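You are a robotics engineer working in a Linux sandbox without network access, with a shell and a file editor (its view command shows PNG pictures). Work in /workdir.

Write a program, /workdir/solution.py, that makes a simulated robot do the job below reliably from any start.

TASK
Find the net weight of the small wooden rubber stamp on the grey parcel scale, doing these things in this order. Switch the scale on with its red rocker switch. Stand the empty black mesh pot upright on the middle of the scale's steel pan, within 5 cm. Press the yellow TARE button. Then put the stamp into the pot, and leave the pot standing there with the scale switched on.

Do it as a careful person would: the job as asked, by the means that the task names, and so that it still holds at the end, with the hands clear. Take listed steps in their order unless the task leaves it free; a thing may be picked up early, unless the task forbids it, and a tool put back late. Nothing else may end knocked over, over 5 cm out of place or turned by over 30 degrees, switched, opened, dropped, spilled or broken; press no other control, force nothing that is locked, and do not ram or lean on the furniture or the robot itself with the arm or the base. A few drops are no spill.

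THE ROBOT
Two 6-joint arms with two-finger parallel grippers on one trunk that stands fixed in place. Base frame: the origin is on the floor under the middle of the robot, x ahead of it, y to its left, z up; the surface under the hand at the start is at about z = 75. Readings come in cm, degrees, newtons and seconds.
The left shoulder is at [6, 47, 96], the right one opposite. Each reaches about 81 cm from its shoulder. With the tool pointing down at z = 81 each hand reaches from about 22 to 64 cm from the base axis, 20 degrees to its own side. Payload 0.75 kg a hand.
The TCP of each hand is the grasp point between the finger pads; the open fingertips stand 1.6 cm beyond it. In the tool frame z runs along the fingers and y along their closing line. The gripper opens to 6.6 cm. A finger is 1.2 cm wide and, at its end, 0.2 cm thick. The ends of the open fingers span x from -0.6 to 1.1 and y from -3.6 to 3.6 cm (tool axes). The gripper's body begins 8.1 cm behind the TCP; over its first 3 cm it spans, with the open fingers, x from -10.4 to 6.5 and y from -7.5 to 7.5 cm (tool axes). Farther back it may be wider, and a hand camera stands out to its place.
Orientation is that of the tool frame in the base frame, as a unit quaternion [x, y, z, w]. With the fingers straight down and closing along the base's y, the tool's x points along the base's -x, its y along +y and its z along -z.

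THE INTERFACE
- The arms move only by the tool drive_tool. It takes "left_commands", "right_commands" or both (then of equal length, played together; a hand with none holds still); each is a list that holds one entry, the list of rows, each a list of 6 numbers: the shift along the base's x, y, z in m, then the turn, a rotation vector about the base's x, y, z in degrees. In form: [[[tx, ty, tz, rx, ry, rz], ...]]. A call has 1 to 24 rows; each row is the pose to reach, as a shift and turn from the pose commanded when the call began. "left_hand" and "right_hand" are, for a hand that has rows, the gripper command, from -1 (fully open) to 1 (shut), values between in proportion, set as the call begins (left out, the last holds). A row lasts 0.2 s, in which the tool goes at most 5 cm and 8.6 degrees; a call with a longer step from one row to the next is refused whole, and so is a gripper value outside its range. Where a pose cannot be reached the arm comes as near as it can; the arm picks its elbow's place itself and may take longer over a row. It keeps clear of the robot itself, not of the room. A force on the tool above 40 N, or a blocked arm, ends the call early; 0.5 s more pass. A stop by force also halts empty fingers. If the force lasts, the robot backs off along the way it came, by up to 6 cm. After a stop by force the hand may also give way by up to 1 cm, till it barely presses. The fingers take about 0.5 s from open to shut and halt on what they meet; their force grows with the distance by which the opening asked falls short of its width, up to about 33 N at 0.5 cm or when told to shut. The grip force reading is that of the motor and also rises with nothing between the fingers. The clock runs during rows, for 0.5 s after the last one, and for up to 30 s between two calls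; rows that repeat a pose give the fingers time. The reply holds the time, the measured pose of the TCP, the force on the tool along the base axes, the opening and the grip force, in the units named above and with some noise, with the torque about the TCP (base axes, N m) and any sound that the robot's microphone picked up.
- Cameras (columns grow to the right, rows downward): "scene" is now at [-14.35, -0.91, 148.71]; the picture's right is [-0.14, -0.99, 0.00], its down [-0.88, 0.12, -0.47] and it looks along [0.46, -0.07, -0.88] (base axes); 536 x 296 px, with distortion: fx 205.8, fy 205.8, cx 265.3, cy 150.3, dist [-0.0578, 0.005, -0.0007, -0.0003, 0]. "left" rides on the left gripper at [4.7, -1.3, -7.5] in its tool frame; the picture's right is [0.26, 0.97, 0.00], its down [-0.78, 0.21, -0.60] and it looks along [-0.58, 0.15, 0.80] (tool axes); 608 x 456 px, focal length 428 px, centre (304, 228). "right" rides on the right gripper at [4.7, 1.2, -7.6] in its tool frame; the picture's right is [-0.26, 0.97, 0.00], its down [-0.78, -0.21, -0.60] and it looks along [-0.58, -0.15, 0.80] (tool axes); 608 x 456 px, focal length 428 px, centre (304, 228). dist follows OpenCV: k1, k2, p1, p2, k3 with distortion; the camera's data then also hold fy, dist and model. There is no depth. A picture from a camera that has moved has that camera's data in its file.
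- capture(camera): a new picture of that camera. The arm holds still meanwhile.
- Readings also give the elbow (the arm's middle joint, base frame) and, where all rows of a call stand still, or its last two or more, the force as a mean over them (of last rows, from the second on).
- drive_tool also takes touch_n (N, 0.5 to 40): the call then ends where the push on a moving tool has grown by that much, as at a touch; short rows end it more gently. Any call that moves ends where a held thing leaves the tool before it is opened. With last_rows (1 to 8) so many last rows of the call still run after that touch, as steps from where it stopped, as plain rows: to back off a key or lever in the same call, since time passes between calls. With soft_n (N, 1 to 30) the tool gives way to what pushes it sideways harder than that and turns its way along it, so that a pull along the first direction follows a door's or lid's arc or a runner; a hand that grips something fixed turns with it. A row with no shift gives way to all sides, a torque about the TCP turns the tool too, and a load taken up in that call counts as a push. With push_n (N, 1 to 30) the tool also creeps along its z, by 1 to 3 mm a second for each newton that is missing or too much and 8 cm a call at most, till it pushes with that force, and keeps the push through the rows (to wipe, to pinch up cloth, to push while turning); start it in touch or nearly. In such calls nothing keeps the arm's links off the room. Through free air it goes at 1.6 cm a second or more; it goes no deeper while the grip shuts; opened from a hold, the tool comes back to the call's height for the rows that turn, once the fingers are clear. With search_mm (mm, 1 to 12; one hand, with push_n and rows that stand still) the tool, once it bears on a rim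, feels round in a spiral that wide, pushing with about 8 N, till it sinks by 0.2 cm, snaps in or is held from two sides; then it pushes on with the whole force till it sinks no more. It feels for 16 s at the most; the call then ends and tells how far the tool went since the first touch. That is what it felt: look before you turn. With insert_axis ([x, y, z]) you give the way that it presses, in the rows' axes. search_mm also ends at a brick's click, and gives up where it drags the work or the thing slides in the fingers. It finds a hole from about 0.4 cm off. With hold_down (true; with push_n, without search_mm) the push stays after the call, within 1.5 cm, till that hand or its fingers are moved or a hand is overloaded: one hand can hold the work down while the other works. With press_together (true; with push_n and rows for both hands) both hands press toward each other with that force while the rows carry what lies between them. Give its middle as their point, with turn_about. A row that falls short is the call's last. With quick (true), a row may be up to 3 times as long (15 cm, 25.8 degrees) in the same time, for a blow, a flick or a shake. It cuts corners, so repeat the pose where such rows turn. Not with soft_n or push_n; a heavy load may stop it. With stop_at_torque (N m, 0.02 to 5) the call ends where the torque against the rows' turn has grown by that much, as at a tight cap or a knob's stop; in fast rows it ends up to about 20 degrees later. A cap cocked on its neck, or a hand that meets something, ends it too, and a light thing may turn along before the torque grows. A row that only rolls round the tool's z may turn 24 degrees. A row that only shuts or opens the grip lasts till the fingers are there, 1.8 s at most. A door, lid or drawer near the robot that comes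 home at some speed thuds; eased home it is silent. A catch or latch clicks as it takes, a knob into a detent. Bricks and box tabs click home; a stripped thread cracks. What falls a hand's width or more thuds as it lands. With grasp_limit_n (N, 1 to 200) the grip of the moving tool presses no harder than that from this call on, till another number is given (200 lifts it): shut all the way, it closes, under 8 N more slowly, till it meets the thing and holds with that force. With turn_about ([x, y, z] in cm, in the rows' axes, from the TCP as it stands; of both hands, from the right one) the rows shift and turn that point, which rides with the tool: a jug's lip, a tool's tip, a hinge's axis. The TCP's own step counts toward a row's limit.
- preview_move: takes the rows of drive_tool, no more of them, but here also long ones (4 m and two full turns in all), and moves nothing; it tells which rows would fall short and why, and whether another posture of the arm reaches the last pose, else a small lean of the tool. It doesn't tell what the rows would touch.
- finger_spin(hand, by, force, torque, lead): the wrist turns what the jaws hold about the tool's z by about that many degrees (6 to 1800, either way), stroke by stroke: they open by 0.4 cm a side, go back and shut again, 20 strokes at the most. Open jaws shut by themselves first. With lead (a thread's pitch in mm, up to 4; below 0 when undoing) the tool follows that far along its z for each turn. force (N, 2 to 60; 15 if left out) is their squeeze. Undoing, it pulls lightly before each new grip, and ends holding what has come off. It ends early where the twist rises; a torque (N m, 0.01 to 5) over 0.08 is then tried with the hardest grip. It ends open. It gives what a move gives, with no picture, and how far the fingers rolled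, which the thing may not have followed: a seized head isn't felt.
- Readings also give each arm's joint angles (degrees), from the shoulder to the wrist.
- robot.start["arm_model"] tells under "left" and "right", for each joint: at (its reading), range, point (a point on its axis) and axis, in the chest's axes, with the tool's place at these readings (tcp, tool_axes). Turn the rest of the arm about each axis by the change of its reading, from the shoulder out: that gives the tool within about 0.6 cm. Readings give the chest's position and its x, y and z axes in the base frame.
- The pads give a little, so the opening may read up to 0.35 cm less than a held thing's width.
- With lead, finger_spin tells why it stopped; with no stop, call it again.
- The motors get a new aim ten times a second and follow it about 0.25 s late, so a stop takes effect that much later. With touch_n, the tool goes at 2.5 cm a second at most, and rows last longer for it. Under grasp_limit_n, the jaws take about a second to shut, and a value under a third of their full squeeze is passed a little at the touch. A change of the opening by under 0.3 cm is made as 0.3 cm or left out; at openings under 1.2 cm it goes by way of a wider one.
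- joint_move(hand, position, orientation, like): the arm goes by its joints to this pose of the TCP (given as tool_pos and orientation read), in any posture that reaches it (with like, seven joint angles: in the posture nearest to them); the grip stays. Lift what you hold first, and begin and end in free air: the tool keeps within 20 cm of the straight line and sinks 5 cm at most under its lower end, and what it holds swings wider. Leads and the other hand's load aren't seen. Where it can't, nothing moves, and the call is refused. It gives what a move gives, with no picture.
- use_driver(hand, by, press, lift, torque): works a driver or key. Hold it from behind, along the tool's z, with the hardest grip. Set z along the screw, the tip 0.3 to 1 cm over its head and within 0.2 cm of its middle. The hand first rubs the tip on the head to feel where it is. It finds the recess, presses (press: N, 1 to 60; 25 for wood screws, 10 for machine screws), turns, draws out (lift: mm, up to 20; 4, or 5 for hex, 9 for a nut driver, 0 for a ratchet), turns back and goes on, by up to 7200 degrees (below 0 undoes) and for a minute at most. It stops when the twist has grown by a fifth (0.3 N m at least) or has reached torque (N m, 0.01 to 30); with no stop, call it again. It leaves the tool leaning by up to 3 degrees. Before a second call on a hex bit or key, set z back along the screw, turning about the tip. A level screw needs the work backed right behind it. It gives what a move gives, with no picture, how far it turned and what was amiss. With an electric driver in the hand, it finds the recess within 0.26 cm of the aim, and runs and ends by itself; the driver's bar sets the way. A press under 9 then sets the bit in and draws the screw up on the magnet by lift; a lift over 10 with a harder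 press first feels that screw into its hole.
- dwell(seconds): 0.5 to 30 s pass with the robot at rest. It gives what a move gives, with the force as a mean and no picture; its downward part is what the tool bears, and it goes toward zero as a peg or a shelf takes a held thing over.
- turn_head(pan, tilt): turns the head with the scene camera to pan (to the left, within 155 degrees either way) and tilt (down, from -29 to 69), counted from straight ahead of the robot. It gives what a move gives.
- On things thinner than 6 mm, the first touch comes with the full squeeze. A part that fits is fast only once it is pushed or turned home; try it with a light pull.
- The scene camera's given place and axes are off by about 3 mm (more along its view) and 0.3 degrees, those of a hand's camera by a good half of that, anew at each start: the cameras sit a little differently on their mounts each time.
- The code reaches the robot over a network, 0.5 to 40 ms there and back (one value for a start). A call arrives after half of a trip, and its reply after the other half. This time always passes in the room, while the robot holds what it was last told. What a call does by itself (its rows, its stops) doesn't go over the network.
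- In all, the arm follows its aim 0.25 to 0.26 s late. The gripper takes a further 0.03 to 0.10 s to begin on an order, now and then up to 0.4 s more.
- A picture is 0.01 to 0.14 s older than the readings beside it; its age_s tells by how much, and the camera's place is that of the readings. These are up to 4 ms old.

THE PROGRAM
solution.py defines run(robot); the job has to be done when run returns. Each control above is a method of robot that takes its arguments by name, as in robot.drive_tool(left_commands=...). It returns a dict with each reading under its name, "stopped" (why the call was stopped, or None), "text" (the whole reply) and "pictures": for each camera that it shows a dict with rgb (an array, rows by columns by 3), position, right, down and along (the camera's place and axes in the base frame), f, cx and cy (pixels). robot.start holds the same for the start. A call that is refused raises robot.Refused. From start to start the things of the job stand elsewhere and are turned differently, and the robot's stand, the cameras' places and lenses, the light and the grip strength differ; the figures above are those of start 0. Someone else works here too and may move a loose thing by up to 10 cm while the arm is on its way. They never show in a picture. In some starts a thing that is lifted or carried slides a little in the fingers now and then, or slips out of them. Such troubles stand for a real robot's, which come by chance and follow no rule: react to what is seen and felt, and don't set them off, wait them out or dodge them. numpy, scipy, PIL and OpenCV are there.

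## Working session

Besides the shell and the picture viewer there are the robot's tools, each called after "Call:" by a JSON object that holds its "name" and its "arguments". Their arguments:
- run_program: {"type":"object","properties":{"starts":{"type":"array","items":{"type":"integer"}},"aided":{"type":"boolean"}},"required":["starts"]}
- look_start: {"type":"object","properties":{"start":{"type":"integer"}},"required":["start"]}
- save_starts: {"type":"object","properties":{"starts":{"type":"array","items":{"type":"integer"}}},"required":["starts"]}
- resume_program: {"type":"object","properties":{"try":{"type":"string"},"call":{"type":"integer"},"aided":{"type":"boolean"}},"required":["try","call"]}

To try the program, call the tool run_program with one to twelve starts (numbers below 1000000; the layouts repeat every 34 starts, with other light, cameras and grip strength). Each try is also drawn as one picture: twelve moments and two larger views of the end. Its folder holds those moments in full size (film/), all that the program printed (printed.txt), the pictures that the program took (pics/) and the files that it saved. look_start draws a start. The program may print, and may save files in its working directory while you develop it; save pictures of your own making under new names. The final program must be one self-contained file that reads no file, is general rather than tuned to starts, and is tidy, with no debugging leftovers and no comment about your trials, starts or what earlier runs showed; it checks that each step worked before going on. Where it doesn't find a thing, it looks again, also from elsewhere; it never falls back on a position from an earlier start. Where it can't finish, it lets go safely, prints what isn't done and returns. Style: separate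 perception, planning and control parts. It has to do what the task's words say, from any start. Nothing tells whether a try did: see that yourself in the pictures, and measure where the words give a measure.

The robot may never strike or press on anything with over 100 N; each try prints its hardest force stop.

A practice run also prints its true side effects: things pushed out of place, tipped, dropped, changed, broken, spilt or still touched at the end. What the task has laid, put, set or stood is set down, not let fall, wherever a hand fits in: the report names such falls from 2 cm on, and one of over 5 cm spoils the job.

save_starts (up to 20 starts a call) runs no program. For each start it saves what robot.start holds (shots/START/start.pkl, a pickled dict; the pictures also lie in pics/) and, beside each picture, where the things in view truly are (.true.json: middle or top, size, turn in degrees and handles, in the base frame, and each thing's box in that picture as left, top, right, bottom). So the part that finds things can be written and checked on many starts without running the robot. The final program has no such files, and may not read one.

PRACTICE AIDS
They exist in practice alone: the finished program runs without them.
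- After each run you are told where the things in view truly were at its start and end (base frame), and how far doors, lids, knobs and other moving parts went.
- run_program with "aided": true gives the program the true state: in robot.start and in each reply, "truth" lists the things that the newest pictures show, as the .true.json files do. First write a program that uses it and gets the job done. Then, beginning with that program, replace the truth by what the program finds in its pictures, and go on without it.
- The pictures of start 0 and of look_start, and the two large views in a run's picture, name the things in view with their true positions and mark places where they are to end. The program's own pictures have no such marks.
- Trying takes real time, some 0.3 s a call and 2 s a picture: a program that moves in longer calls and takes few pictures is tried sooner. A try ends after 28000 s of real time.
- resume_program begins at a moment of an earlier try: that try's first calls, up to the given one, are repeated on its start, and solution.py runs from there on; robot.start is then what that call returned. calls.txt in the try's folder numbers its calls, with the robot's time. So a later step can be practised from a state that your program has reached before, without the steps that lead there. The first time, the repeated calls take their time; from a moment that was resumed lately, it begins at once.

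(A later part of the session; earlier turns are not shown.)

View /workdir/m0.png

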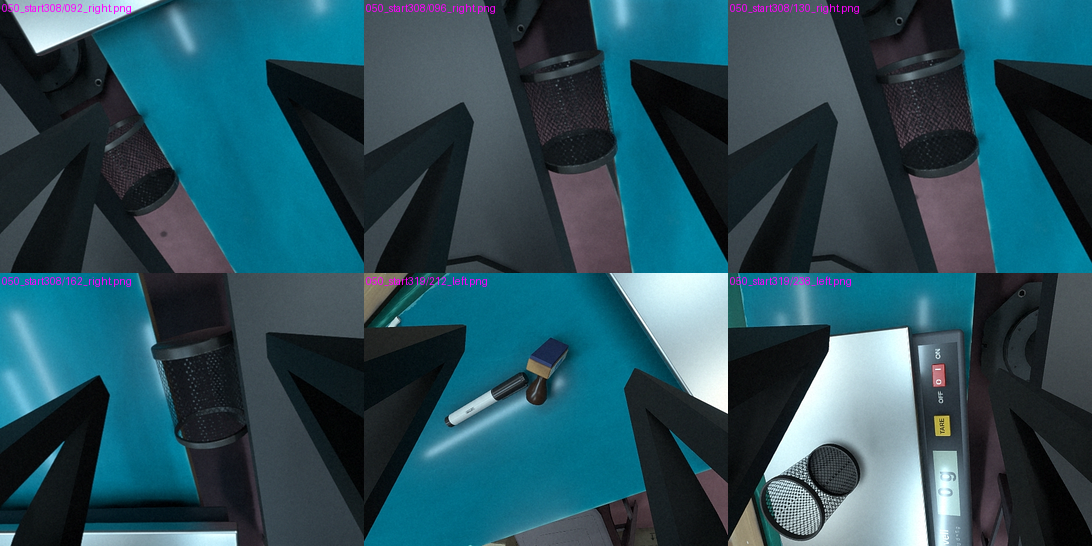

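```bash
cd /workdir && cmp solution.py dev/final_v3.py && wc -l solution.py src/*.py && cat src/a_head.py src/b_shapes.py
```

```text
  1612 solution.py
    84 src/a_head.py
   139 src/b_shapes.py
   373 src/c_vision.py
   376 src/d_plan.py
   248 src/e_hand.py
   392 src/f_job.py
  3224 total
"""Weigh a rubber stamp in a tared pot on a parcel scale.

Lengths are in cm and angles in degrees unless a name says otherwise. The file has four parts:
the shapes of the things, perception, planning and control.
"""
from contextlib import suppress
from dataclasses import dataclass
from functools import partial
from itertools import cycle, product

import cv2
import numpy as np
from scipy.spatial.transform import Rotation

UP = np.array([0.0, 0.0, 1.0])


def turn(vector):
    """The rotation matrix of a rotation vector in degrees."""
    return Rotation.from_rotvec(np.asarray(vector, float), degrees=True).as_matrix()


def turn_vector(matrix):
    return Rotation.from_matrix(matrix).as_rotvec(degrees=True)


def unit(vector):
    return vector / (np.linalg.norm(vector, axis=-1, keepdims=True) + 1e-12)


def flat(vector):
    return np.asarray(vector, float) * (1.0, 1.0, 0.0)


def heading(vector):
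    return np.degrees(np.arctan2(vector[1], vector[0]))


def angle_between(a, b):
    return np.degrees(np.arccos(np.clip(unit(a) @ unit(b), -1.0, 1.0)))


def turn_onto(a, b):
    """The shortest turn, as a rotation vector, that takes one direction to another."""
    return unit(np.cross(a, b)) * angle_between(a, b)


def wrapped(angle):
    return (angle + 180.0) % 360.0 - 180.0


@dataclass(frozen=True)
class Pose:
    """A frame: its origin and its axes (the columns of R) in the frame above it."""
    p: np.ndarray
    R: np.ndarray

    def __call__(self, points):
        return np.asarray(points, float) @ self.R.T + self.p

    def __matmul__(self, other):
        return Pose(self(other.p), self.R @ other.R)

    @property
    def inverse(self):
        return Pose(-self.p @ self.R, self.R.T)

    @property
    def lean(self):
        return angle_between(self.R[:, 2], UP)

    def step_to(self, other):
        """The shift and the turn, as six numbers, that take this pose to another."""
        return np.concatenate([other.p - self.p, turn_vector(other.R @ self.R.T)])

    def shifted(self, shift):
        return Pose(self.p + shift, self.R)

    def turned(self, vector, about=None):
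        about = self.p if about is None else about
        R = turn(vector)
        return Pose(about + R @ (self.p - about), R @ self.R)


# ---------------------------------------------------------------------------------------------
# Shapes: each thing is a few convex parts in its own frame
# ---------------------------------------------------------------------------------------------

# Mixes of red, green, blue and colourfulness in which a part is brighter than what lies around it.
CHANNELS = {
    "light": (0.33, 0.34, 0.33, 0.0),
    "black": (-0.2, -0.2, -0.2, -0.7),
    "dark": (0.0, -0.5, -0.5, 0.0),
    "steel": (0.8, 0.0, 0.2, 0.0),
    "red": (1.0, -0.5, -0.5, 0.0),
    "yellow": (0.5, 0.5, -1.0, 0.0),
    "wood": (0.7, 0.0, -0.7, 0.0),
}


@dataclass(frozen=True)
class Part:
    name: str
    corners: np.ndarray
    channel: str = None  # None: the part only hides others
    weight: float = 1.0
    solid: bool = True


@dataclass(frozen=True, eq=False)
class Thing:
    name: str
    shape: tuple
    bounds: np.ndarray
    yaws: range  # the turns about the vertical in which it looks different
    looks: tuple  # the heights over its contact from which a hand looks at it
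    widths: tuple = None  # the least and the greatest opening of fingers that hold it

    @property
    def middle(self):
        return self.bounds.mean(0)

    def rest(self, lying):
        """The thing standing or lying on level ground, with its middle over the origin."""
        axes = turn((90.0 * lying, 0, 0))
        return Pose(-flat(axes @ self.middle) - UP * (self.bounds @ axes[2]).min(), axes)

    def postures(self, point, lying=False):
        """The thing in its different turns, at rest on a point."""
        yaws = range(0, 360, 12) if lying else self.yaws
        return [Pose(point, turn(UP * yaw)) @ self.rest(lying) for yaw in yaws]

    def underside(self, pose):
        """The point on which the thing rests in a pose."""
        return pose(self.rest(is_lying(pose)).inverse.p)

    def levelling(self, pose):
        """The turn that brings the thing from a tilted pose to rest."""
        return turn_onto(pose.R @ self.rest(is_lying(pose)).R[2], UP)


def is_lying(pose):
    return pose.lean > 45


def focus(shape):
    """The middle of a shape's main parts."""
    return np.mean([part.corners.mean(0) for part in shape if part.weight == 1.0] or [np.zeros(3)], axis=0)


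def box(xs, ys, zs):
    return np.array(list(product(xs, ys, zs)), float)


def lathe(*profile, sides=36):
    """The corners of a round body, from its (radius, height) profile."""
    angles = np.arange(sides) * 2 * np.pi / sides
    return np.array([(r * np.cos(a), r * np.sin(a), z) for r, z in profile for a in angles])


def finger(side, opening):
    """A finger's wedge in the tool frame."""
    tip = box((-0.12, 0.87), (0.0, 0.18), (1.6,))
    root = box((-2.05, 1.97), (0.52, 2.59), (-3.9,))
    return (np.vstack([tip, root]) + (0.0, opening / 2, 0.0)) * (1.0, side, 1.0)


def finger_root(side, opening):
    return (box((-2.8, 2.7), (0.5, 5.0), (-4.0, -6.2)) + (0.0, opening / 2, 0.0)) * (1.0, side, 1.0)


def finger_edges(opening):
    """Points along the edges of both fingers' wedges."""
    wedges = [finger(side, opening) for side in (-1, 1)]
    return np.vstack([np.linspace(wedge[:4], wedge[4:], 23).reshape(-1, 3) for wedge in wedges])


FINGERTIP = np.array([0.3, 0.0, 1.6])
FULL_OPENING, NARROW_OPENING = 6.6, 3.8

# The scale: the origin is the middle of the pan's top, the control panel lies toward -y.
PAN_HEIGHT = 5.8
ROCKER = np.array([12.7, -16.35, -0.85])
ROCKER_ON = ROCKER + box((0.95, 0.7, 1.15), (0.0,), (0.15,))  # spots on its ON half, to be tried in turn
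TARE = np.array([6.25, -16.35, -1.0])
DISPLAY = box((-7.47, 2.55), (-17.97, -14.74), (-1.46,))
PAN = Part("pan", box((-18.8, 18.8), (-13.3, 13.3), (0.0,)), "steel", 0.3)
PANEL = (Part("rocker", ROCKER + box((-1.38, 1.38), (-0.78, 0.78), (0.0, -0.35)), "red"),
         Part("tare", TARE + box((-1.4, 1.4), (-1.0, 1.0), (0.0, -0.15)), "yellow"),
         Part("display", DISPLAY, "light"))
SCALE = Thing("scale", (PAN, *PANEL), box((-19, 19), (-19.6, 13.4), (-PAN_HEIGHT, 0)), range(0, 360, 10), (10.0, 4.5))

# The display's bold type: each glyph is one stroke, in half millimetres from the top left of its cell.
DIGIT_WIDTH = 31.6
GLYPHS = {
    "0": "16,7 10,10 7,16 6,24 7,33 10,39 16,41 22,39 25,33 25,24 25,16 22,10 16,7",
    "1": "7,14 17,8 17,41 7,41 27,41",
    "2": "6,15 9,9 16,7 22,9 25,15 21,22 10,32 6,41 26,41",
    "3": "6,14 9,9 16,7 22,9 24,15 21,21 14,24 22,26 26,33 23,39 16,41 9,39 6,34",
    "4": "22,41 22,8 20,8 4,33 28,33",
    "5": "25,8 9,8 7,24 12,22 18,21 24,24 26,31 23,39 16,41 9,39 6,35",
    "6": "24,12 21,8 16,7 10,10 6,18 6,27 8,37 16,41 23,39 25,31 23,24 17,21 10,24 7,29",
    "7": "6,8 25,8 18,21 14,31 13,41",
    "8": "16,23 9,21 7,15 9,9 16,7 22,9 24,15 22,21 16,23 8,26 6,33 9,39 16,41 23,39 26,33 23,26 16,23",
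    "9": "7,36 10,40 15,41 22,38 25,30 26,21 23,11 16,7 8,10 6,18 8,25 14,28 21,25 25,20",
    "-": "17,32 27,32",
    "g": "26,33 22,39 15,40 9,37 6,29 9,20 15,17 22,19 27,25 27,17 27,46 24,51 17,53 11,52 9,49",
}

# The pot and the stamp: the origin is the middle of the foot.
POT_HEIGHT, POT_RADIUS, POT_INSIDE, POT_FLOOR = 9.8, 4.0, 3.75, 0.4
RIM = Part("rim", lathe((POT_RADIUS, POT_HEIGHT), (POT_RADIUS, 9.3)), "black", solid=False)
FOOT = Part("foot", lathe((3.88, 0.0), (3.88, 1.05)), "dark", 0.7)
POT = Thing("pot", (RIM, FOOT), box((-4, 4), (-4, 4), (0, POT_HEIGHT)), range(1), (11.0, 5.0), (0.1, 1.2))

KNOB_HEIGHT = 6.2
BLOCK = Part("block", box((-2.9, 2.9), (-1.25, 1.25), (0.4, 1.9)), "wood")
NECK = Part("neck", lathe((0.8, 1.9), (0.6, 4.25), sides=12))
KNOB = Part("knob", lathe((0.63, 4.25), (1.3, KNOB_HEIGHT), (1.16, 7.1), (0.55, 7.45), sides=24), "dark")
STAMP = Thing("stamp", (BLOCK, NECK, KNOB), box((-3, 3), (-1.4, 1.4), (0, 7.5)), range(0, 180, 18), (11.0, 4.0),
              (0.9, 3.2))
```

```bash
cd /workdir && cat src/c_vision.py
```

```text
# ---------------------------------------------------------------------------------------------
# Perception
# ---------------------------------------------------------------------------------------------

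class View:
    """A picture, its camera's pose, and the pixels that show the robot or what it holds."""

    def __init__(self, picture, camera=None, pivot=None):
        self.rgb = np.asarray(picture["rgb"], np.float32)
        self.camera = camera or camera_pose(picture)
        self.pivot = self.camera.p if pivot is None else pivot  # the camera's errors turn about it
        self.focal = np.array([picture["f"], picture.get("fy", picture["f"])])
        self.centre = np.array([picture["cx"], picture["cy"]]) - 0.5
        self.distortion = picture.get("dist")
        self.blocked = np.ones(self.rgb.shape[:2], np.uint8)
        self.blocked[3:-3, 3:-3] = 0
        self._images = {}

    def project(self, points):
        q = self.camera.inverse(points)
        xy = q[..., :2] / np.maximum(q[..., 2:], 0.3)
        if self.distortion is not None:
            k1, k2, p1, p2, k3 = self.distortion
            r2 = np.minimum((xy ** 2).sum(-1, keepdims=True), 3.0)
            skew = 2 * (xy @ (p2, p1))[..., None]
            xy = xy * (1 + r2 * (k1 + r2 * (k2 + r2 * k3)) + skew) + r2 * (p2, p1)
        return xy * self.focal + self.centre

    def pixel_size(self, point):
        return max(self.camera.inverse(point)[2], 1.0) / self.focal[0]

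    def block(self, corners, margin):
        """Leave out the pixels of a convex body and so many pixels around it."""
        hull = cv2.convexHull(np.round(self.project(corners)).astype(np.int32))
        cv2.fillConvexPoly(self.blocked, hull, 1)
        cv2.polylines(self.blocked, [hull], True, 1, 2 * margin + 1)

    def pixels(self, uv):
        """The rows and columns of points, held within the picture."""
        height, width = self.blocked.shape
        return (np.clip(uv[..., 1] + 0.5, 0, height - 1).astype(int),
                np.clip(uv[..., 0] + 0.5, 0, width - 1).astype(int))

    def shows(self, uv):
        return self.blocked[self.pixels(uv)] == 0

    def image(self, channel, blur):
        if (channel, blur) not in self._images:
            mixed = np.dstack([self.rgb, np.ptp(self.rgb, axis=2)]) @ np.float32(CHANNELS[channel])
            self._images[channel, blur] = cv2.GaussianBlur(mixed, (0, 0), blur)
        return self._images[channel, blur]

    def mean_at(self, channel, points):
        return sample(self.image(channel, 0.6), self.project(points)[None]).mean()

    def slopes(self, channel, blur):
        """Where a channel falls: vectors of length near 1 at clear edges, and near 0 elsewhere."""
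        rows, columns = np.gradient(self.image(channel, blur))
        fall = -np.dstack([columns, rows]) * (2.5 * blur)
        fall /= np.linalg.norm(fall, axis=2, keepdims=True) + 15.0
        return fall * (self.blocked == 0)[..., None]


def camera_pose(picture):
    axes = np.array([picture["right"], picture["down"], picture["along"]], float).T
    return Pose(np.array(picture["position"], float), Rotation.from_matrix(axes).as_matrix())


def sample(image, uv):
    return cv2.remap(image, uv.astype(np.float32), None, cv2.INTER_LINEAR, borderMode=cv2.BORDER_REPLICATE)


def outline(view, shape, pose, spacing):
    """Per part, points on its silhouette (in the thing's frame) and their outward picture normals."""
    hulls = []
    for part in shape:
        uv = view.project(pose(part.corners)).astype(np.float32)
        order = cv2.convexHull(uv, returnPoints=False)[:, 0]
        hulls.append((part, part.corners[order], uv[order], pose(part.corners)[:, 2].mean()))
    for part, corners, uv, height in hulls:
        if part.channel is None or len(corners) < 3:
            continue
        ends = np.concatenate([[0.0], np.cumsum(np.linalg.norm(np.roll(uv, -1, 0) - uv, axis=1))])
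        count = int(np.clip(ends[-1] / spacing, 20, 300))
        along = (np.arange(count) + 0.5) * ends[-1] / count
        side = np.clip(np.searchsorted(ends, along) - 1, 0, len(corners) - 1)
        share = (along - ends[side]) / (ends[side + 1] - ends[side] + 1e-9)
        step = (np.roll(corners, -1, 0) - corners)[side]
        points = corners[side] + share[:, None] * step
        at = view.project(pose(points))
        tangents = unit(view.project(pose(points + 0.05 * unit(step))) - at)
        normals = tangents[:, ::-1] * (1.0, -1.0)
        seen = np.ones(count, bool)
        for other, _, hull, other_height in hulls:
            if other.solid and other_height > height + 0.2:
                seen &= [cv2.pointPolygonTest(hull, (float(u), float(v)), True) < -1 for u, v in at]
        yield part, points[seen], normals[seen]


def nearest_edges(view, channel, uv, normals, span):
    """How far along each normal the channel falls most sharply, and by how much it falls there."""
    blur = 0.8 if span <= 5 else 1.5
    offsets = np.arange(-span - 2, span + 2.1, 0.5)
    lines = uv[:, None] + offsets[:, None] * normals[:, None]
    tangents = (normals[:, ::-1] * (1.0, -1.0))[:, None]
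    profile = sum(sample(view.image(channel, blur), lines + k * tangents) for k in (-1.5, 0.0, 1.5)) / 3
    fall = (profile[:, :-4] - profile[:, 4:]) * 1.5 * blur * view.shows(lines)[:, 2:-2]
    offsets = offsets[2:-2]
    peaks = (fall[:, 1:-1] >= fall[:, :-2]) & (fall[:, 1:-1] > fall[:, 2:])
    best = 1 + np.argmax(fall[:, 1:-1] * peaks * np.exp(-0.7 * (offsets[1:-1] / span) ** 2), axis=1)
    before, top, after = (fall[np.arange(len(uv)), best + k] for k in (-1, 0, 1))
    between = np.clip(0.5 * (before - after) / np.minimum(before - 2 * top + after, -1e-6), -0.5, 0.5)
    return offsets[best] + 0.5 * between, top * peaks[np.arange(len(uv)), best - 1]


@dataclass(frozen=True)
class Doubt:
    """How far a guessed pose may be off: across, up, in its yaw, and by a turn about the view's pivot."""
    across: float
    up: float
    yaw: float
    aim: float = 0.0


HAND_DOUBT = Doubt(1.5, 1.5, 8.0, 3.5)


@dataclass(frozen=True)
class Fit:
    pose: Pose
    support: dict  # per part, the share of its visible outline that lies on an edge
    visible: dict  # per part, the share of its outline that is in view
    score: float  # the mean support of the parts, each counted as far as it is in view

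    @property
    def evidence(self):
        """How much of the parts' outlines is seen to lie on edges."""
        return sum(self.support[name] * self.visible[name] for name in self.support)


def fit_shape(view, shape, guess, doubt, spans=(12, 8, 4, 2.5, 2.5), spacing=5.0, enough=0.4):
    """Move a shape from a guessed pose till its outline lies on the picture's edges.

    A part counts in full toward the score where the share `enough` of its outline is in view."""
    sigma = np.array([doubt.across, doubt.across, doubt.up, doubt.yaw] + 3 * [doubt.aim])

    def pose_at(x):
        x = x * sigma
        return guess.turned(x[3] * UP).shifted(x[:3]).turned(x[4:], view.pivot)

    def edges(pose, span):
        for part, points, normals in outline(view, shape, pose, spacing):
            uv = view.project(pose(points))
            shown = view.shows(uv)
            offsets, falls = np.zeros((2, 0))
            if shown.any():
                offsets, falls = nearest_edges(view, part.channel, uv[shown], normals[shown], span)
            yield part, points[shown], normals[shown], uv[shown], offsets, falls, shown.sum() / max(len(uv), 1)

    x = np.zeros(7)
    for span in spans:
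        found = [(points, normals, (uv * normals).sum(1) + offsets, part.weight * np.clip(falls / 20 - 0.2, 0, 1))
                 for part, points, normals, uv, offsets, falls, _ in edges(pose_at(x), span)]
        points, normals, targets, weights = (np.concatenate(column) for column in zip(*found))

        def misses(x):
            return (view.project(pose_at(x)(points)) * normals).sum(1) - targets

        slopes = np.array([(misses(x + 0.01 * e) - misses(x)) / 0.01 for e in np.eye(7)])
        for tolerance in (span, span / 2, span / 4, span / 4):
            miss = misses(x)
            w = 0.3 * weights / (1 + (miss / max(tolerance, 0.8)) ** 2) ** 2 / max(1.0, span / 3) ** 2
            x = x - np.linalg.solve((slopes * w) @ slopes.T + np.eye(7), (slopes * w) @ miss + x)

    support, visible, counts = {}, {}, {}
    for part, _, _, _, offsets, falls, share in edges(pose_at(x), 3):
        support[part.name] = np.sum((abs(offsets) < 1.5) & (falls > 8)) / max(len(falls), 1)
        visible[part.name] = share
        counts[part.name] = part.weight * min(1.0, share / enough)
    score = sum(support[name] * counts[name] for name in counts) / max(sum(counts.values()), 1.2)
    return Fit(pose_at(x), support, visible, score)


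def likely_poses(view, shape, guesses, radius, blur, count):
    """Slide each guess over a level square; return the poses whose outlines best follow the picture's slopes."""
    step = 1.3 * blur * view.pixel_size(guesses[0](focus(shape)))
    ticks = np.arange(-radius, radius + 1e-6, step)
    shifts = box(ticks, ticks, (0.0,))
    slopes = {part.channel: view.slopes(part.channel, blur) for part in shape if part.channel}
    scores = np.zeros((len(guesses), len(shifts)))
    for score, guess in zip(scores, guesses):
        for part, points, normals in outline(view, shape, guess, 10.0 * blur):
            if len(points):
                uv = view.project(guess(points) + shifts[:, None])
                score += part.weight * (slopes[part.channel][view.pixels(uv)] * normals).sum(2).mean(1)
    best, which = scores.max(0), scores.argmax(0)
    poses = []
    for _ in range(count):
        k = best.argmax()
        poses.append(guesses[which[k]].shifted(shifts[k]))
        best[np.linalg.norm(shifts - shifts[k], axis=1) < 4 * step] = -np.inf
    return poses


def best_of(fits):
    return max(fits, key=lambda fit: fit.score)


def best_fit(view, shape, guesses, doubt, **options):
    return best_of(fit_shape(view, shape, guess, doubt, **options) for guess in guesses)


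def find_anywhere(view, shape, guesses, radius):
    """A thing in a hand camera's picture, within a radius of one of some guesses."""
    higher = [guess.shifted(UP * height) for guess in guesses for height in (0, -1.2, 1.2)]
    return best_fit(view, shape, guesses[:1] + likely_poses(view, shape, higher, radius, 2.5, 3), HAND_DOUBT)


def find_close(view, shape, guess, radius):
    """A thing in a hand camera's picture, within a radius of a guess that the hand's sag may have turned."""
    fit = fit_shape(view, shape, guess, HAND_DOUBT)
    if fit.score > 0.93:
        return fit
    leans = [np.zeros(3)] + [turn(UP * a) @ (4.0, 0, 0) for a in range(0, 360, 72)]
    guesses = [guess.turned(lean + UP * yaw, guess(focus(shape))) for lean in leans for yaw in (0, -5, 5)]
    return find_anywhere(view, shape, guesses, radius)


def find_mount(picture, mount, opening):
    """A hand camera's pose in the tool frame, trued by where the fingers show in its picture."""
    view = View(picture, mount)
    view.blocked[int(0.72 * len(view.blocked)):] = 1
    fingers = [Part(str(side), finger(side, opening), "dark", solid=False) for side in (-1, 1)]
    fit = fit_shape(view, fingers, Pose(np.zeros(3), np.eye(3)), Doubt(0.2, 0.2, 0.2), (20, 14, 8, 4, 2.5), 4.0)
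    return fit.pose.inverse @ mount if fit.score > 0.7 else mount


def contrast(view, part, pose):
    """How much a flat part of the panel stands out from the panel at its two ends."""
    middle = part.corners.mean(0)
    inside = middle + 0.4 * (part.corners - middle)
    beside = middle + box((-1, 1), (0,), (0,)) * (np.ptp(part.corners[:, 0]) / 2 + 1.0)
    return view.mean_at(part.channel, pose(inside)) - view.mean_at(part.channel, pose(beside))


def find_scale(view, middle, radius):
    """The scale in a picture of the scene camera, or None."""
    guesses = [Pose(middle, turn(UP * yaw)) for yaw in range(0, 180, 4)]
    for start in likely_poses(view, [PAN], guesses, radius, 1.5, 3):
        fit = fit_shape(view, [PAN], start, Doubt(2.0, 0.3, 4.0), (5, 3, 2), 3.0)
        ways = fit.pose, fit.pose.turned(180 * UP)
        marks = [np.sum(np.clip([contrast(view, part, pose) for part in PANEL], -20, 40)) for pose in ways]
        if fit.support["pan"] > 0.7 and max(marks) > 55 and np.ptp(marks) > 25:
            return ways[int(np.argmax(marks))]
    return None


def find_far(view, shape, guesses, radius):
    """A small thing in a picture of the scene camera: the fits within a radius of some guesses, best first."""
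    starts = likely_poses(view, shape, guesses, radius, 0.8, 3)
    fits = [fit_shape(view, shape, start, Doubt(0.7, 0.1, 15.0), (2, 2), 1.5) for start in starts]
    return sorted(fits, key=lambda fit: -fit.score)


def find_held(view, shape, tool, held):
    """A thing in the fingers, which may have shifted, swung about the fingertips or slid down; or None.

    The fingers hide much of it, so a new pose has to fit clearly better than the known one."""
    expected, closing, pivot = tool @ held, tool.R[:, 1], tool(FINGERTIP / 2)
    doubt = Doubt(0.3, 0.3, 3.0, 4.0)
    known = fit_shape(view, shape, expected, doubt, enough=0.07)

    def starts(swings, drops):
        guesses = [expected.turned(swing * closing + lean * np.cross(closing, UP), pivot).shifted(-drop * UP)
                   for swing, lean, drop in product(swings, (0, -5, 5), drops)]
        return likely_poses(view, shape, guesses, 1.0, 3.5, 6)

    for swings in (range(-14, 15, 7), range(-49, 50, 7)):
        new = best_fit(view, shape, starts(swings, (0.0, 0.8)) + starts(swings, (1.6, 2.4)), doubt, enough=0.07)
        fit = new if new.score > known.score + 0.08 and new.evidence > known.evidence else known
        if fit.score > 0.65 and min(fit.support.values()) > 0.35:
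            return fit
    return None


def is_wrong_way_round(view, pot):
    """Whether a lying pot's pose has the mouth at the darker end, where the foot is."""
    foot, mouth = (view.mean_at("black", pot(lathe((1, z), (2, z), (3, z)))) for z in (POT_FLOOR, POT_HEIGHT))
    return mouth > foot


def polished(view, shape, fit):
    """A fit, or a better one from tipping it a little: an outline can catch on the pattern of the pot's mesh."""
    for _ in range(2):
        ends = [fit.pose(part.corners.mean(0)) for part in (shape[0], shape[-1])]
        guesses = [fit.pose.turned(turn(UP * a) @ (2.0, 0, 0), end) for a in range(0, 360, 90) for end in ends]
        fit = best_of([fit, best_fit(view, shape, guesses, HAND_DOUBT, spans=(4, 2.5, 2.5))])
    return fit


def find_at_rest(view, thing, point, radius):
    """A thing in a hand camera's picture, standing or lying within a radius of a point."""
    ways = (False,) if thing is SCALE else (False, True)
    fits = (find_anywhere(view, thing.shape, thing.postures(point, lying), radius) for lying in ways)
    fit = best_of(polished(view, thing.shape, fit) for fit in fits)
    if thing is POT and is_lying(fit.pose) and is_wrong_way_round(view, fit.pose):
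        return find_close(view, POT.shape, fit.pose.turned(180 * UP, fit.pose(POT.middle)), 1.5)
    return fit


def wood_in_pot(view, pot):
    """The share of the pot's floor, as far as it shows through the mouth, that is covered with wood; or None."""
    inside = view.blocked == 0
    for height in (POT_FLOOR, POT_HEIGHT):
        disc = np.zeros_like(view.blocked)
        ring = view.project(pot(lathe((POT_INSIDE, height))))
        cv2.fillConvexPoly(disc, cv2.convexHull(np.round(ring).astype(np.int32)), 1)
        inside &= disc > 0
    if inside.sum() * view.pixel_size(pot.p) ** 2 < 20:
        return None
    warmth = view.image("wood", 1.5) / (view.image("light", 1.5) + 15)
    return np.mean(warmth[inside] > np.percentile(warmth[inside], 25) + 0.15)


def display_image(view, scale):
    """The display seen square on, 20 pixels a cm; and the share of it that is in view."""
    (left, low, z), (right, high, _) = DISPLAY.min(0), DISPLAY.max(0)
    x, y = np.meshgrid(np.arange(left + 0.2, right - 0.2, 0.05), np.arange(high - 0.15, low + 0.15, -0.05))
    uv = view.project(scale(np.dstack([x, y, np.full_like(x, z)])))
    return sample(view.image("light", 0.5), uv), view.shows(uv).mean()


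def glyph_image(glyph):
    image = np.zeros((4 * 59, 4 * 32), np.uint8)
    stroke = np.array([point.split(",") for point in GLYPHS[glyph].split()], np.int32)
    cv2.polylines(image, [4 * stroke], False, 255, 29)
    return cv2.GaussianBlur(np.float32(image[::4, ::4]), (0, 0), 1.3)


def read_digits(image):
    """The number on the display, as text; "" if the display is blank, None if it can't be made out."""
    image = cv2.GaussianBlur(image, (0, 0), 1.0)
    depth = cv2.morphologyEx(image, cv2.MORPH_BLACKHAT, cv2.getStructuringElement(cv2.MORPH_ELLIPSE, (15, 15)))
    ink = depth / (cv2.blur(cv2.dilate(depth, np.ones((5, 21), np.uint8)), (9, 3)) + 6.0)
    ink = cv2.copyMakeBorder(ink, 3, 3, 3, 3, cv2.BORDER_CONSTANT, value=0)

    def match(glyph, left):
        left = max(0, int(round(left)))
        return cv2.matchTemplate(ink[:, left:left + 38], glyph_image(glyph), cv2.TM_CCOEFF_NORMED).max()

    def layouts():
        """The centred text's possible signs and numbers of digits, with its first digit's place."""
        for sign, count in product(("", "-"), (1, 2, 3)):
            left = (image.shape[1] - (count + 1.6 - 0.6 * len(sign)) * DIGIT_WIDTH) / 2
            if not sign or match(sign, left - DIGIT_WIDTH) > 0.6:
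                yield match("g", left + (count + 0.5) * DIGIT_WIDTH), sign, count, left

    unit_match, text, count, left = max(layouts())
    if unit_match < 0.55:
        return "" if np.percentile(depth[5:-5, 40:-40], 90) < 6 and image.mean() < 235 else None
    for place in range(count):
        matches = sorted((match(digit, left + place * DIGIT_WIDTH), digit) for digit in "0123456789")
        if matches[-1][0] < max(0.6, matches[-2][0] + 0.02):
            return None
        text += matches[-1][1]
    return text


def read_display(view, scale):
    image, shown = display_image(view, scale)
    return read_digits(image) if shown > 0.93 else None
```

```bash
cd /workdir && cat src/d_plan.py
```

```text
# ---------------------------------------------------------------------------------------------
# Planning
# ---------------------------------------------------------------------------------------------

BENCH_HEIGHT = 75.0
# Shares of the arm's length from shoulder to wrist. The straighter the arm, the more force its friction reads as.
EASY_STRETCH, FULL_STRETCH = 0.91, 0.951
TRAVEL_HEIGHT = 22.0  # of the empty tool over the bench
CARRY_HEIGHT = 2.5  # of a carried thing's foot over the pan
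MOST_SHIFT = 2.3  # of the pot's spot from the middle of the pan, for the sake of reach
CAMERA, CAMERA_PITCH = np.array([4.7, 0.0, -7.5]), 36.0  # a hand camera in the tool frame
KNOB_GRIP = np.array([0.3, 0.0, 0.9])  # the knob's widest place in the tool frame
GRIPPER_BODY = np.vstack([box(np.linspace(-10.4, 6.5, 6), np.linspace(-7.5, 7.5, 5), (-8.1, -11.1)),
                          box((-4, 0, 4), (-4, 0, 4), (-5.5, -15.0, -20.0))])
NO_ROOM = 1000.0  # the cost of a pose in which the gripper would touch something


class Kinematics:
    """An arm of waist, shoulder, elbow and a three-axis wrist, measured from the robot's own model."""

    def __init__(self, model, chest):
        points = chest(model["point"])
        self.shoulder = points[1]
        self.upper_arm = np.linalg.norm(points[3] - points[1])
        self.forearm = np.linalg.norm(points[5] - points[3])
        self.hand = np.linalg.norm(chest(model["tcp"]) - points[5])

    def forearm_frame(self, waist, shoulder, elbow):
        """The wrist's place, with z along the forearm and y along the elbow's axis."""
        upper, lower = (turn(UP * waist) @ turn((0, pitch, 0)) for pitch in (shoulder, shoulder + elbow))
        return Pose(self.shoulder + self.upper_arm * upper[:, 2] + self.forearm * lower[:, 2], lower)

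    def pose(self, joints):
        wrist = Rotation.from_euler("ZYZ", joints[3:], degrees=True).as_matrix()
        return self.forearm_frame(*joints[:3]) @ Pose(self.hand * wrist[:, 2], wrist)

    def stretch(self, pose):
        """The share of the arm's length that a tool pose asks for."""
        return np.linalg.norm(pose((0, 0, -self.hand)) - self.shoulder) / (self.upper_arm + self.forearm)

    def joints(self, pose):
        """The joint angles for a tool pose, elbow up. A roll of 0 has the camera toward the shoulder."""
        span = pose((0, 0, -self.hand)) - self.shoulder
        a, b, c = self.upper_arm, self.forearm, np.linalg.norm(span)
        elbow = np.degrees(np.arccos(np.clip((c * c - a * a - b * b) / (2 * a * b), -1, 1)))
        lift = np.degrees(np.arccos(np.clip((a * a + c * c - b * b) / (2 * a * c), -1, 1)))
        arm = heading(span), angle_between(span, UP) - lift, elbow
        w = self.forearm_frame(*arm).R.T @ pose.R
        return np.array([*arm, heading(w[:, 2]), angle_between(w[:, 2], UP), heading((-w[2, 0], w[2, 1]))])

    def bearing(self, point):
        return heading(point - self.shoulder)

    def strain(self, pose):
        """0 for a pose well within the joints' ranges, and growing as it nears and passes their ends."""
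        _, shoulder, elbow, twist, pitch, roll = self.joints(pose)
        stretch = self.stretch(pose)
        excess = (8 * (stretch - EASY_STRETCH), 30 * (stretch - FULL_STRETCH), shoulder - 78, elbow - 150,
                  abs(twist) - 100, 14 - pitch, (30 - pitch) / 100, pitch - 118, abs(roll) - 164)
        return float(np.maximum(excess, 0).sum())

    def leaned_into_reach(self, pose, pivot):
        """The pose, leaned about a pivot by as little as brings the wrist within reach."""
        for _ in range(6):
            angle = np.clip(100 * (self.stretch(pose) - FULL_STRETCH), 0.0, 5.0)
            pose = pose.turned(turn(UP * self.bearing(pose.p)) @ (0, -angle, 0), pivot)
        return pose

    def raised(self, pose, height, stretch=FULL_STRETCH):
        """The pose at that height or above, drawn in toward the shoulder till it needs that stretch at most."""
        pose = pose.shifted(UP * max(height - pose.p[2], 0.0))
        inward = unit(flat(self.shoulder - pose.p))
        for _ in range(80):
            if self.stretch(pose) <= stretch:
                break
            pose = pose.shifted(0.25 * inward)
        return pose

    def path(self, start, goal, step):
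        """Poses from start to goal on an arc round the waist, the tool rolling the way its joint allows."""
        def coordinates(pose):
            bearing = self.bearing(pose.p)
            local = Pose(self.shoulder, turn(UP * bearing)).inverse @ pose
            lean = turn_onto(-UP, local.R[:, 2])
            level = (turn(lean) @ tool_axes(0, 0, 0)).T @ local.R
            roll = self.joints(pose)[5]
            return np.array([bearing, *local.p, *lean, roll + wrapped(heading(level[:, 0]) - roll)])

        def pose_at(c):
            return Pose(self.shoulder, turn(UP * c[0])) @ Pose(c[1:4], turn(c[4:7]) @ tool_axes(0, 0, c[7]))

        a, b = coordinates(start), coordinates(goal)
        turning = abs(b[0] - a[0]) + np.linalg.norm((b - a)[4:])
        count = int(max(1, np.ceil(np.linalg.norm(goal.p - start.p) / step), np.ceil(turning / min(7.5, 5 * step))))
        return [start] + [pose_at(a + (b - a) * (k + 1) / count) for k in range(count)]


def tool_axes(bearing, tilt, roll):
    """Fingers down, leaning toward a bearing. The camera is under the fingers at roll 0, over them at 180."""
    return turn(UP * bearing) @ turn((0, 180 - tilt, 0)) @ turn(UP * roll)


def gap_to_box(points, pose, corners):
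    local = pose.inverse(points)
    outside = np.maximum(corners.min(0) - local, local - corners.max(0))
    return (np.linalg.norm(np.maximum(outside, 0), axis=1) + np.minimum(outside.max(1), 0)).min()


class World(dict):
    """The poses of the things, as far as they are known."""

    def _gap(self, points, ignore):
        gaps = [gap_to_box(points, pose, thing.bounds) for thing, pose in self.items() if thing is not ignore]
        return min(gaps, default=np.inf)

    def crowding(self, tool, ignore=None):
        """By how much the gripper's body lacks a safe distance from the bench and the things."""
        points = tool(GRIPPER_BODY)
        return max(0.0, 2.5 - min(points[:, 2].min() - BENCH_HEIGHT - 2.0, self._gap(points, ignore)))

    def has_room(self, tool, opening, ignore):
        """Whether the gripper and its fingers just stay clear of the bench and the things."""
        body = tool(np.vstack([GRIPPER_BODY, finger_root(-1, opening), finger_root(1, opening)]))
        clearance = min(body[:, 2].min() - BENCH_HEIGHT, self._gap(body, ignore))
        return clearance > 1.0 and self._gap(tool(finger_edges(opening)), ignore) > 0.6

    def is_over_pan(self, point):
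        return SCALE in self and (abs(self[SCALE].inverse(point)) <= PAN.corners.max(0) + 99 * UP).all()

    def ground(self, point):
        """The point of the pan or the bench that lies under a point."""
        return flat(point) + UP * (self[SCALE].p[2] if self.is_over_pan(point) else BENCH_HEIGHT)

    def bears(self, thing, pose):
        """Whether a thing in a pose rests on the pan or the bench."""
        point = thing.underside(pose)
        in_scale = gap_to_box([point + 1.2 * UP], self[SCALE], SCALE.bounds) < 0
        return np.linalg.norm(self.ground(point) - point) < 1.0 and not in_scale

    @property
    def pot_offset(self):
        """How far the pot stands from the middle of the pan."""
        return np.linalg.norm(self[POT].p - self[SCALE].p) + 99 * (self[POT].lean > 10) if POT in self else np.inf


@dataclass
class Load:
    """A thing in a hand."""
    thing: Thing
    held: Pose  # in the tool frame
    home: np.ndarray  # a free place to set it down on
    lying: bool  # whether it is to be set down on its side


def cheapest(options):
    return min(options, key=lambda option: option[0])[1:]


def view_cost(axes):
    """A price for how far the hand camera's line of sight past the fingertips is from the vertical."""
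    return (angle_between(axes @ (-0.45, 0.0, 0.89), -UP) / 25) ** 2


def fingertip(axes):
    """The point of the shut fingertips to press with, in the tool frame: toward the edge that is lower."""
    return FINGERTIP + (0.25 * np.clip(-axes[2, 0] / 0.15, -1, 1), 0.0, 0.0)


def pressing_pose(point, axes):
    return Pose(point - axes @ fingertip(axes), axes)


def plan_press(arms, world, point):
    """The arm and the tool's axes for looking at a point of the panel and pressing it."""
    def options():
        for side, arm in arms.items():
            for tilt, roll in product(range(5, 50, 4), range(-160, 161, 20)):
                axes = tool_axes(arm.bearing(point), tilt, roll)
                contact = pressing_pose(point, axes)
                look = contact.shifted(UP * SCALE.looks[0])
                across = abs(axes[:, 0] @ world[SCALE].R[:, 0])
                cost = (tilt / 20) ** 2 + view_cost(axes) + 0.5 * across + 3 * (arm.strain(contact) + arm.strain(look))
                yield cost + 5 * (world.crowding(contact) + world.crowding(look)), side, axes
    return cheapest(options())


def plan_look(arms, world, point, near, distance, avoid=()):
    """An arm and a tool pose that show a point between the open fingers, from no line of sight in avoid."""
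    clear_of_pot = POT in world and np.linalg.norm(flat(point - world[POT].p)) > POT_RADIUS

    def options():
        for side, arm in arms.items():
            for tilt, roll in product(range(-10, 50, 6), range(-160, 161, 20)):
                axes = tool_axes(arm.bearing(point), tilt, roll)
                sight = axes @ unit(np.array([-0.45, 0.0, 0.89]))
                tool = Pose(point - (distance - 9.0) * sight, axes)
                cost = view_cost(axes) + 3 * arm.strain(tool) + 5 * world.crowding(tool)
                cost += np.linalg.norm(arm.joints(tool) - arm.joints(near[side])) / 160
                cost += np.linalg.norm(tool.p - near[side].p) / 25
                if clear_of_pot:
                    line = np.linspace(point, tool(CAMERA), 15)
                    fingers = tool(box((0,), (-5, 0, 5), (1.6, -3.0)))
                    gap = gap_to_box(np.vstack([line, fingers]), world[POT], POT.bounds)
                    cost += 3 * max(0.0, 3.0 - gap)
                yield cost + sum(4 * (angle_between(sight, line) < 14) for line in avoid), side, tool, sight
    return cheapest(options())


def plan_spot(arms, scale, pot_side, stamp_side):
    """Where to stand the pot: the middle of the pan, or a little nearer where the arms' reach is short."""
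    def options():
        ticks = np.linspace(-MOST_SHIFT, MOST_SHIFT, 21)
        for shift in box(ticks, ticks, (0,)):
            if np.linalg.norm(shift) <= MOST_SHIFT:
                spot = scale.p + shift
                far = [np.linalg.norm(flat(spot - arms[side].shoulder)) for side in (stamp_side, pot_side)]
                yield max(far[0] - 58, 0) ** 2 + 0.4 * max(far[1] - 62, 0) ** 2 + 1.2 * shift @ shift, spot
    return cheapest(options())[0]


def wall_grip(pot, axes, wall):
    """The tool's pose with the pot's wall between the fingers; wall is the sign of tool y toward that wall."""
    outward = wall * unit(flat(axes[:, 1]))
    depth = 1.5 - angle_between(axes[:, 2], -pot.R[:, 2]) / 40  # slanting fingers bear on less of the curved wall
    return Pose(pot((0, 0, POT_HEIGHT - depth)) + (POT_RADIUS - 0.1) * outward, axes)


def knob_grip(stamp, axes):
    return Pose(stamp((0, 0, KNOB_HEIGHT)) - axes @ KNOB_GRIP, axes)


def plan_transfer(arm, world, thing, grips, above):
    """A grip that suits both where a thing stands and the place above its goal.

    Each of the grips is a function of the thing's pose and the tool's axes; the result is one of the pose."""
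    stands = world[thing]

    def cost_at(pose, grip, tilt, swing, heights):
        tool = grip(pose, tool_axes(arm.bearing(pose.p) + swing, tilt, 180))
        strain = sum(arm.strain(tool.shifted(UP * height)) for height in heights)
        return 3 * strain + 5 * world.crowding(tool, thing) + abs(swing) / 200

    def options():
        for grip, tilt, sign in product(grips, range(12, 37 if thing is STAMP else 31, 3), (-1, 1)):
            swings = [sign * swing for swing in range(12, 130, 6)]
            pick, swing = min((cost_at(stands, grip, tilt, s, (0, thing.looks[0])), s) for s in swings)
            place = min(cost_at(Pose(above, np.eye(3)), grip, tilt, s, (0,)) for s in swings[:8])
            axes = tool_axes(arm.bearing(stands.p) + swing, tilt, 180)
            yield pick + place + (tilt / 22) ** 2, partial(grip, axes=axes)
    return cheapest(options())[0]


def lying_grip(pose, thing, tilt, wall=0, swing=0):
    """The tool's pose at a lying thing's knob or mouth, the fingers leaning toward its foot."""
    axes = tool_axes(heading(-pose.R[:, 2]) + swing, tilt, 0)
    return knob_grip(pose, axes) if thing is STAMP else wall_grip(pose, axes, wall)


def block_grip(stamp, end, tilt, swing):
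    """The tool's pose at one end of a lying stamp's block."""
    axes = tool_axes(heading(-stamp.R[:, 2]) + swing, tilt, 0)
    return Pose(stamp((1.9 * end, 0, 0.95)) - axes @ KNOB_GRIP, axes)


def back_grip(pot, roll):
    """The open fingertips astride a lying pot, which is too wide for them to lift."""
    return Pose(pot((0, 0, 4.4)) + 3.9 * UP, tool_axes(heading(-pot.R[:, 2]), 0, roll))


def hover(thing, pose, contact, height):
    """The tool's pose for a look from a height over its contact; drawn back and tipped to see all of a lying thing."""
    tool = contact.shifted(UP * height)
    if not is_lying(pose):
        return tool
    tool = tool.shifted(5.0 * unit(flat(tool.R[:, 0])))
    x, _, z = tool.inverse(pose(thing.middle)) - CAMERA
    return tool.turned(max(0.0, heading((z, x)) + CAMERA_PITCH) * tool.R[:, 1])


def grip_cost(arm, world, thing, pose, grip):
    """The cost of looking at a lying thing with open fingers and coming down on it with narrowed ones."""
    stops = [(hover(thing, pose, grip(pose), height), FULL_OPENING) for height in thing.looks]
    cost = 0.0
    for tool, opening in stops + [(grip(pose), NARROW_OPENING)]:
        cost += min(3 * arm.strain(tool), 100.0) + world.crowding(tool, thing) / 3
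        cost += NO_ROOM * (not world.has_room(tool, opening, thing))
    return cost


def plan_righting(arm, world, thing, pose):
    """The cost and the best of the grips on a lying thing that slant enough for it to be stood up."""
    def options():
        for tilt, wall in [(35, 0)] if thing is STAMP else [(60, -1), (60, 1)]:
            grip = partial(lying_grip, thing=thing, tilt=tilt, wall=wall)
            yield grip_cost(arm, world, thing, pose, grip), grip
    return min(options(), key=lambda option: option[0])


def awkwardness(arm, world, thing, pose):
    """The cost of standing a thing up that comes to lie about like this."""
    return sum(plan_righting(arm, world, thing, pose.turned(miss * UP, pose(thing.middle)))[0] for miss in (-12, 12))


def plan_relaying(arm, world):
    """The cost and the best of the grips from above with which to lay the stamp down another way."""
    def options():
        for tilt in range(-30, 31, 10):
            grips = [(abs(swing), partial(lying_grip, thing=STAMP, tilt=tilt, swing=swing))
                     for swing in range(-30, 31, 15)]
            grips += [(60, partial(block_grip, end=end, tilt=tilt, swing=swing))
                      for end, swing in product((-1, 1), (-90, 90))]
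            for skew, grip in grips:
                yield grip_cost(arm, world, STAMP, world[STAMP], grip) + (abs(tilt) + skew) / 30, grip
    return min(options(), key=lambda option: option[0])


def plan_dragging(arm, world):
    """A grip on the lying pot's back, a shift away from the scale, and a turn after which it can be stood up."""
    pot, scale = world[POT], world[SCALE]
    middle = pot(POT.middle)
    away = flat(middle - scale(np.clip(scale.inverse(middle), SCALE.bounds.min(0), SCALE.bounds.max(0))))
    shift = unit(away) * max(0.0, 10.0 - np.linalg.norm(away))

    def options():
        for angle in range(-150, 151, 10):
            after = pot.turned(angle * UP, middle).shifted(shift)
            cost = awkwardness(arm, world, POT, after) + abs(angle) / 150
            for grip in (partial(back_grip, roll=roll) for roll in (0, 180)):
                rolls = arm.joints(grip(pot))[5] - np.array([0, angle])
                yield cost + max(0.0, abs(rolls).max() - 150), grip, shift, angle
    return cheapest(options())


def plan_hold(arm, world, load, point, now):
    """The tool's pose that has its load over a point as it is to rest there, turned as suits the arm."""
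    rest, last_roll = load.thing.rest(load.lying), arm.joints(now)[5]
    turning_price = 1 / 20 if np.linalg.norm(now(load.held.p) - point) < 5.0 else 1 / 400

    def options():
        for yaw in range(0, 360, 4):
            pose = Pose(point, turn(UP * yaw)) @ rest
            tool = pose @ load.held.inverse
            roll = arm.joints(tool)[5]
            cost = 3 * arm.strain(tool) + 5 * world.crowding(tool, load.thing) + abs(abs(roll) - 155) / 50
            cost += turning_price * abs(roll - last_roll) + max(0.0, abs(roll - last_roll) - 170) / 4
            yield cost + (2 * awkwardness(arm, world, load.thing, pose) if load.lying else 0), tool
    return cheapest(options())[0]


def room_in_pot(pot, points):
    """The least distance from the pot's wall of those points that are under its rim."""
    local = pot.inverse(points)
    under = local[local[:, 2] < POT_HEIGHT + 0.1]
    return POT_INSIDE - np.linalg.norm(under[:, :2], axis=1).max(initial=0.0)


def plan_lowering(arm, pot, entry, held, opening):
    """The tool's lowest pose with the stamp in the pot and room for the fingers to open.

    Leaning the stamp puts the slanting fingers nearer to the middle of the pot's mouth."""
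    edges = finger_edges(opening + 0.3)
    block = held(box((-3, 3), (-1.4, 1.4), (0.0, 2.0)))
    forward = unit(flat(entry.R[:, 0]))

    def options():
        for lean, shift, gap in product(range(-8, 15, 2), np.arange(-0.4, 0.61, 0.1), np.arange(0.0, 3.1, 0.1)):
            tool = entry.turned(lean * np.cross(UP, forward))
            corners = tool(block)
            tool = tool.shifted(flat(pot.p - corners.mean(0)) + shift * forward
                                + UP * (pot.p[2] + POT_FLOOR + gap - corners[:, 2].min()))
            fall = tool(block).mean(0)[2] - 1.0 - pot.p[2] - POT_FLOOR
            lack = max(0, -room_in_pot(pot, tool(edges))) + max(0, 0.25 - room_in_pot(pot, tool(block)))
            yield fall + abs(lean) / 40 + 8 * lack + 200 * max(0, arm.stretch(tool) - FULL_STRETCH), tool, gap
    return cheapest(options())
```

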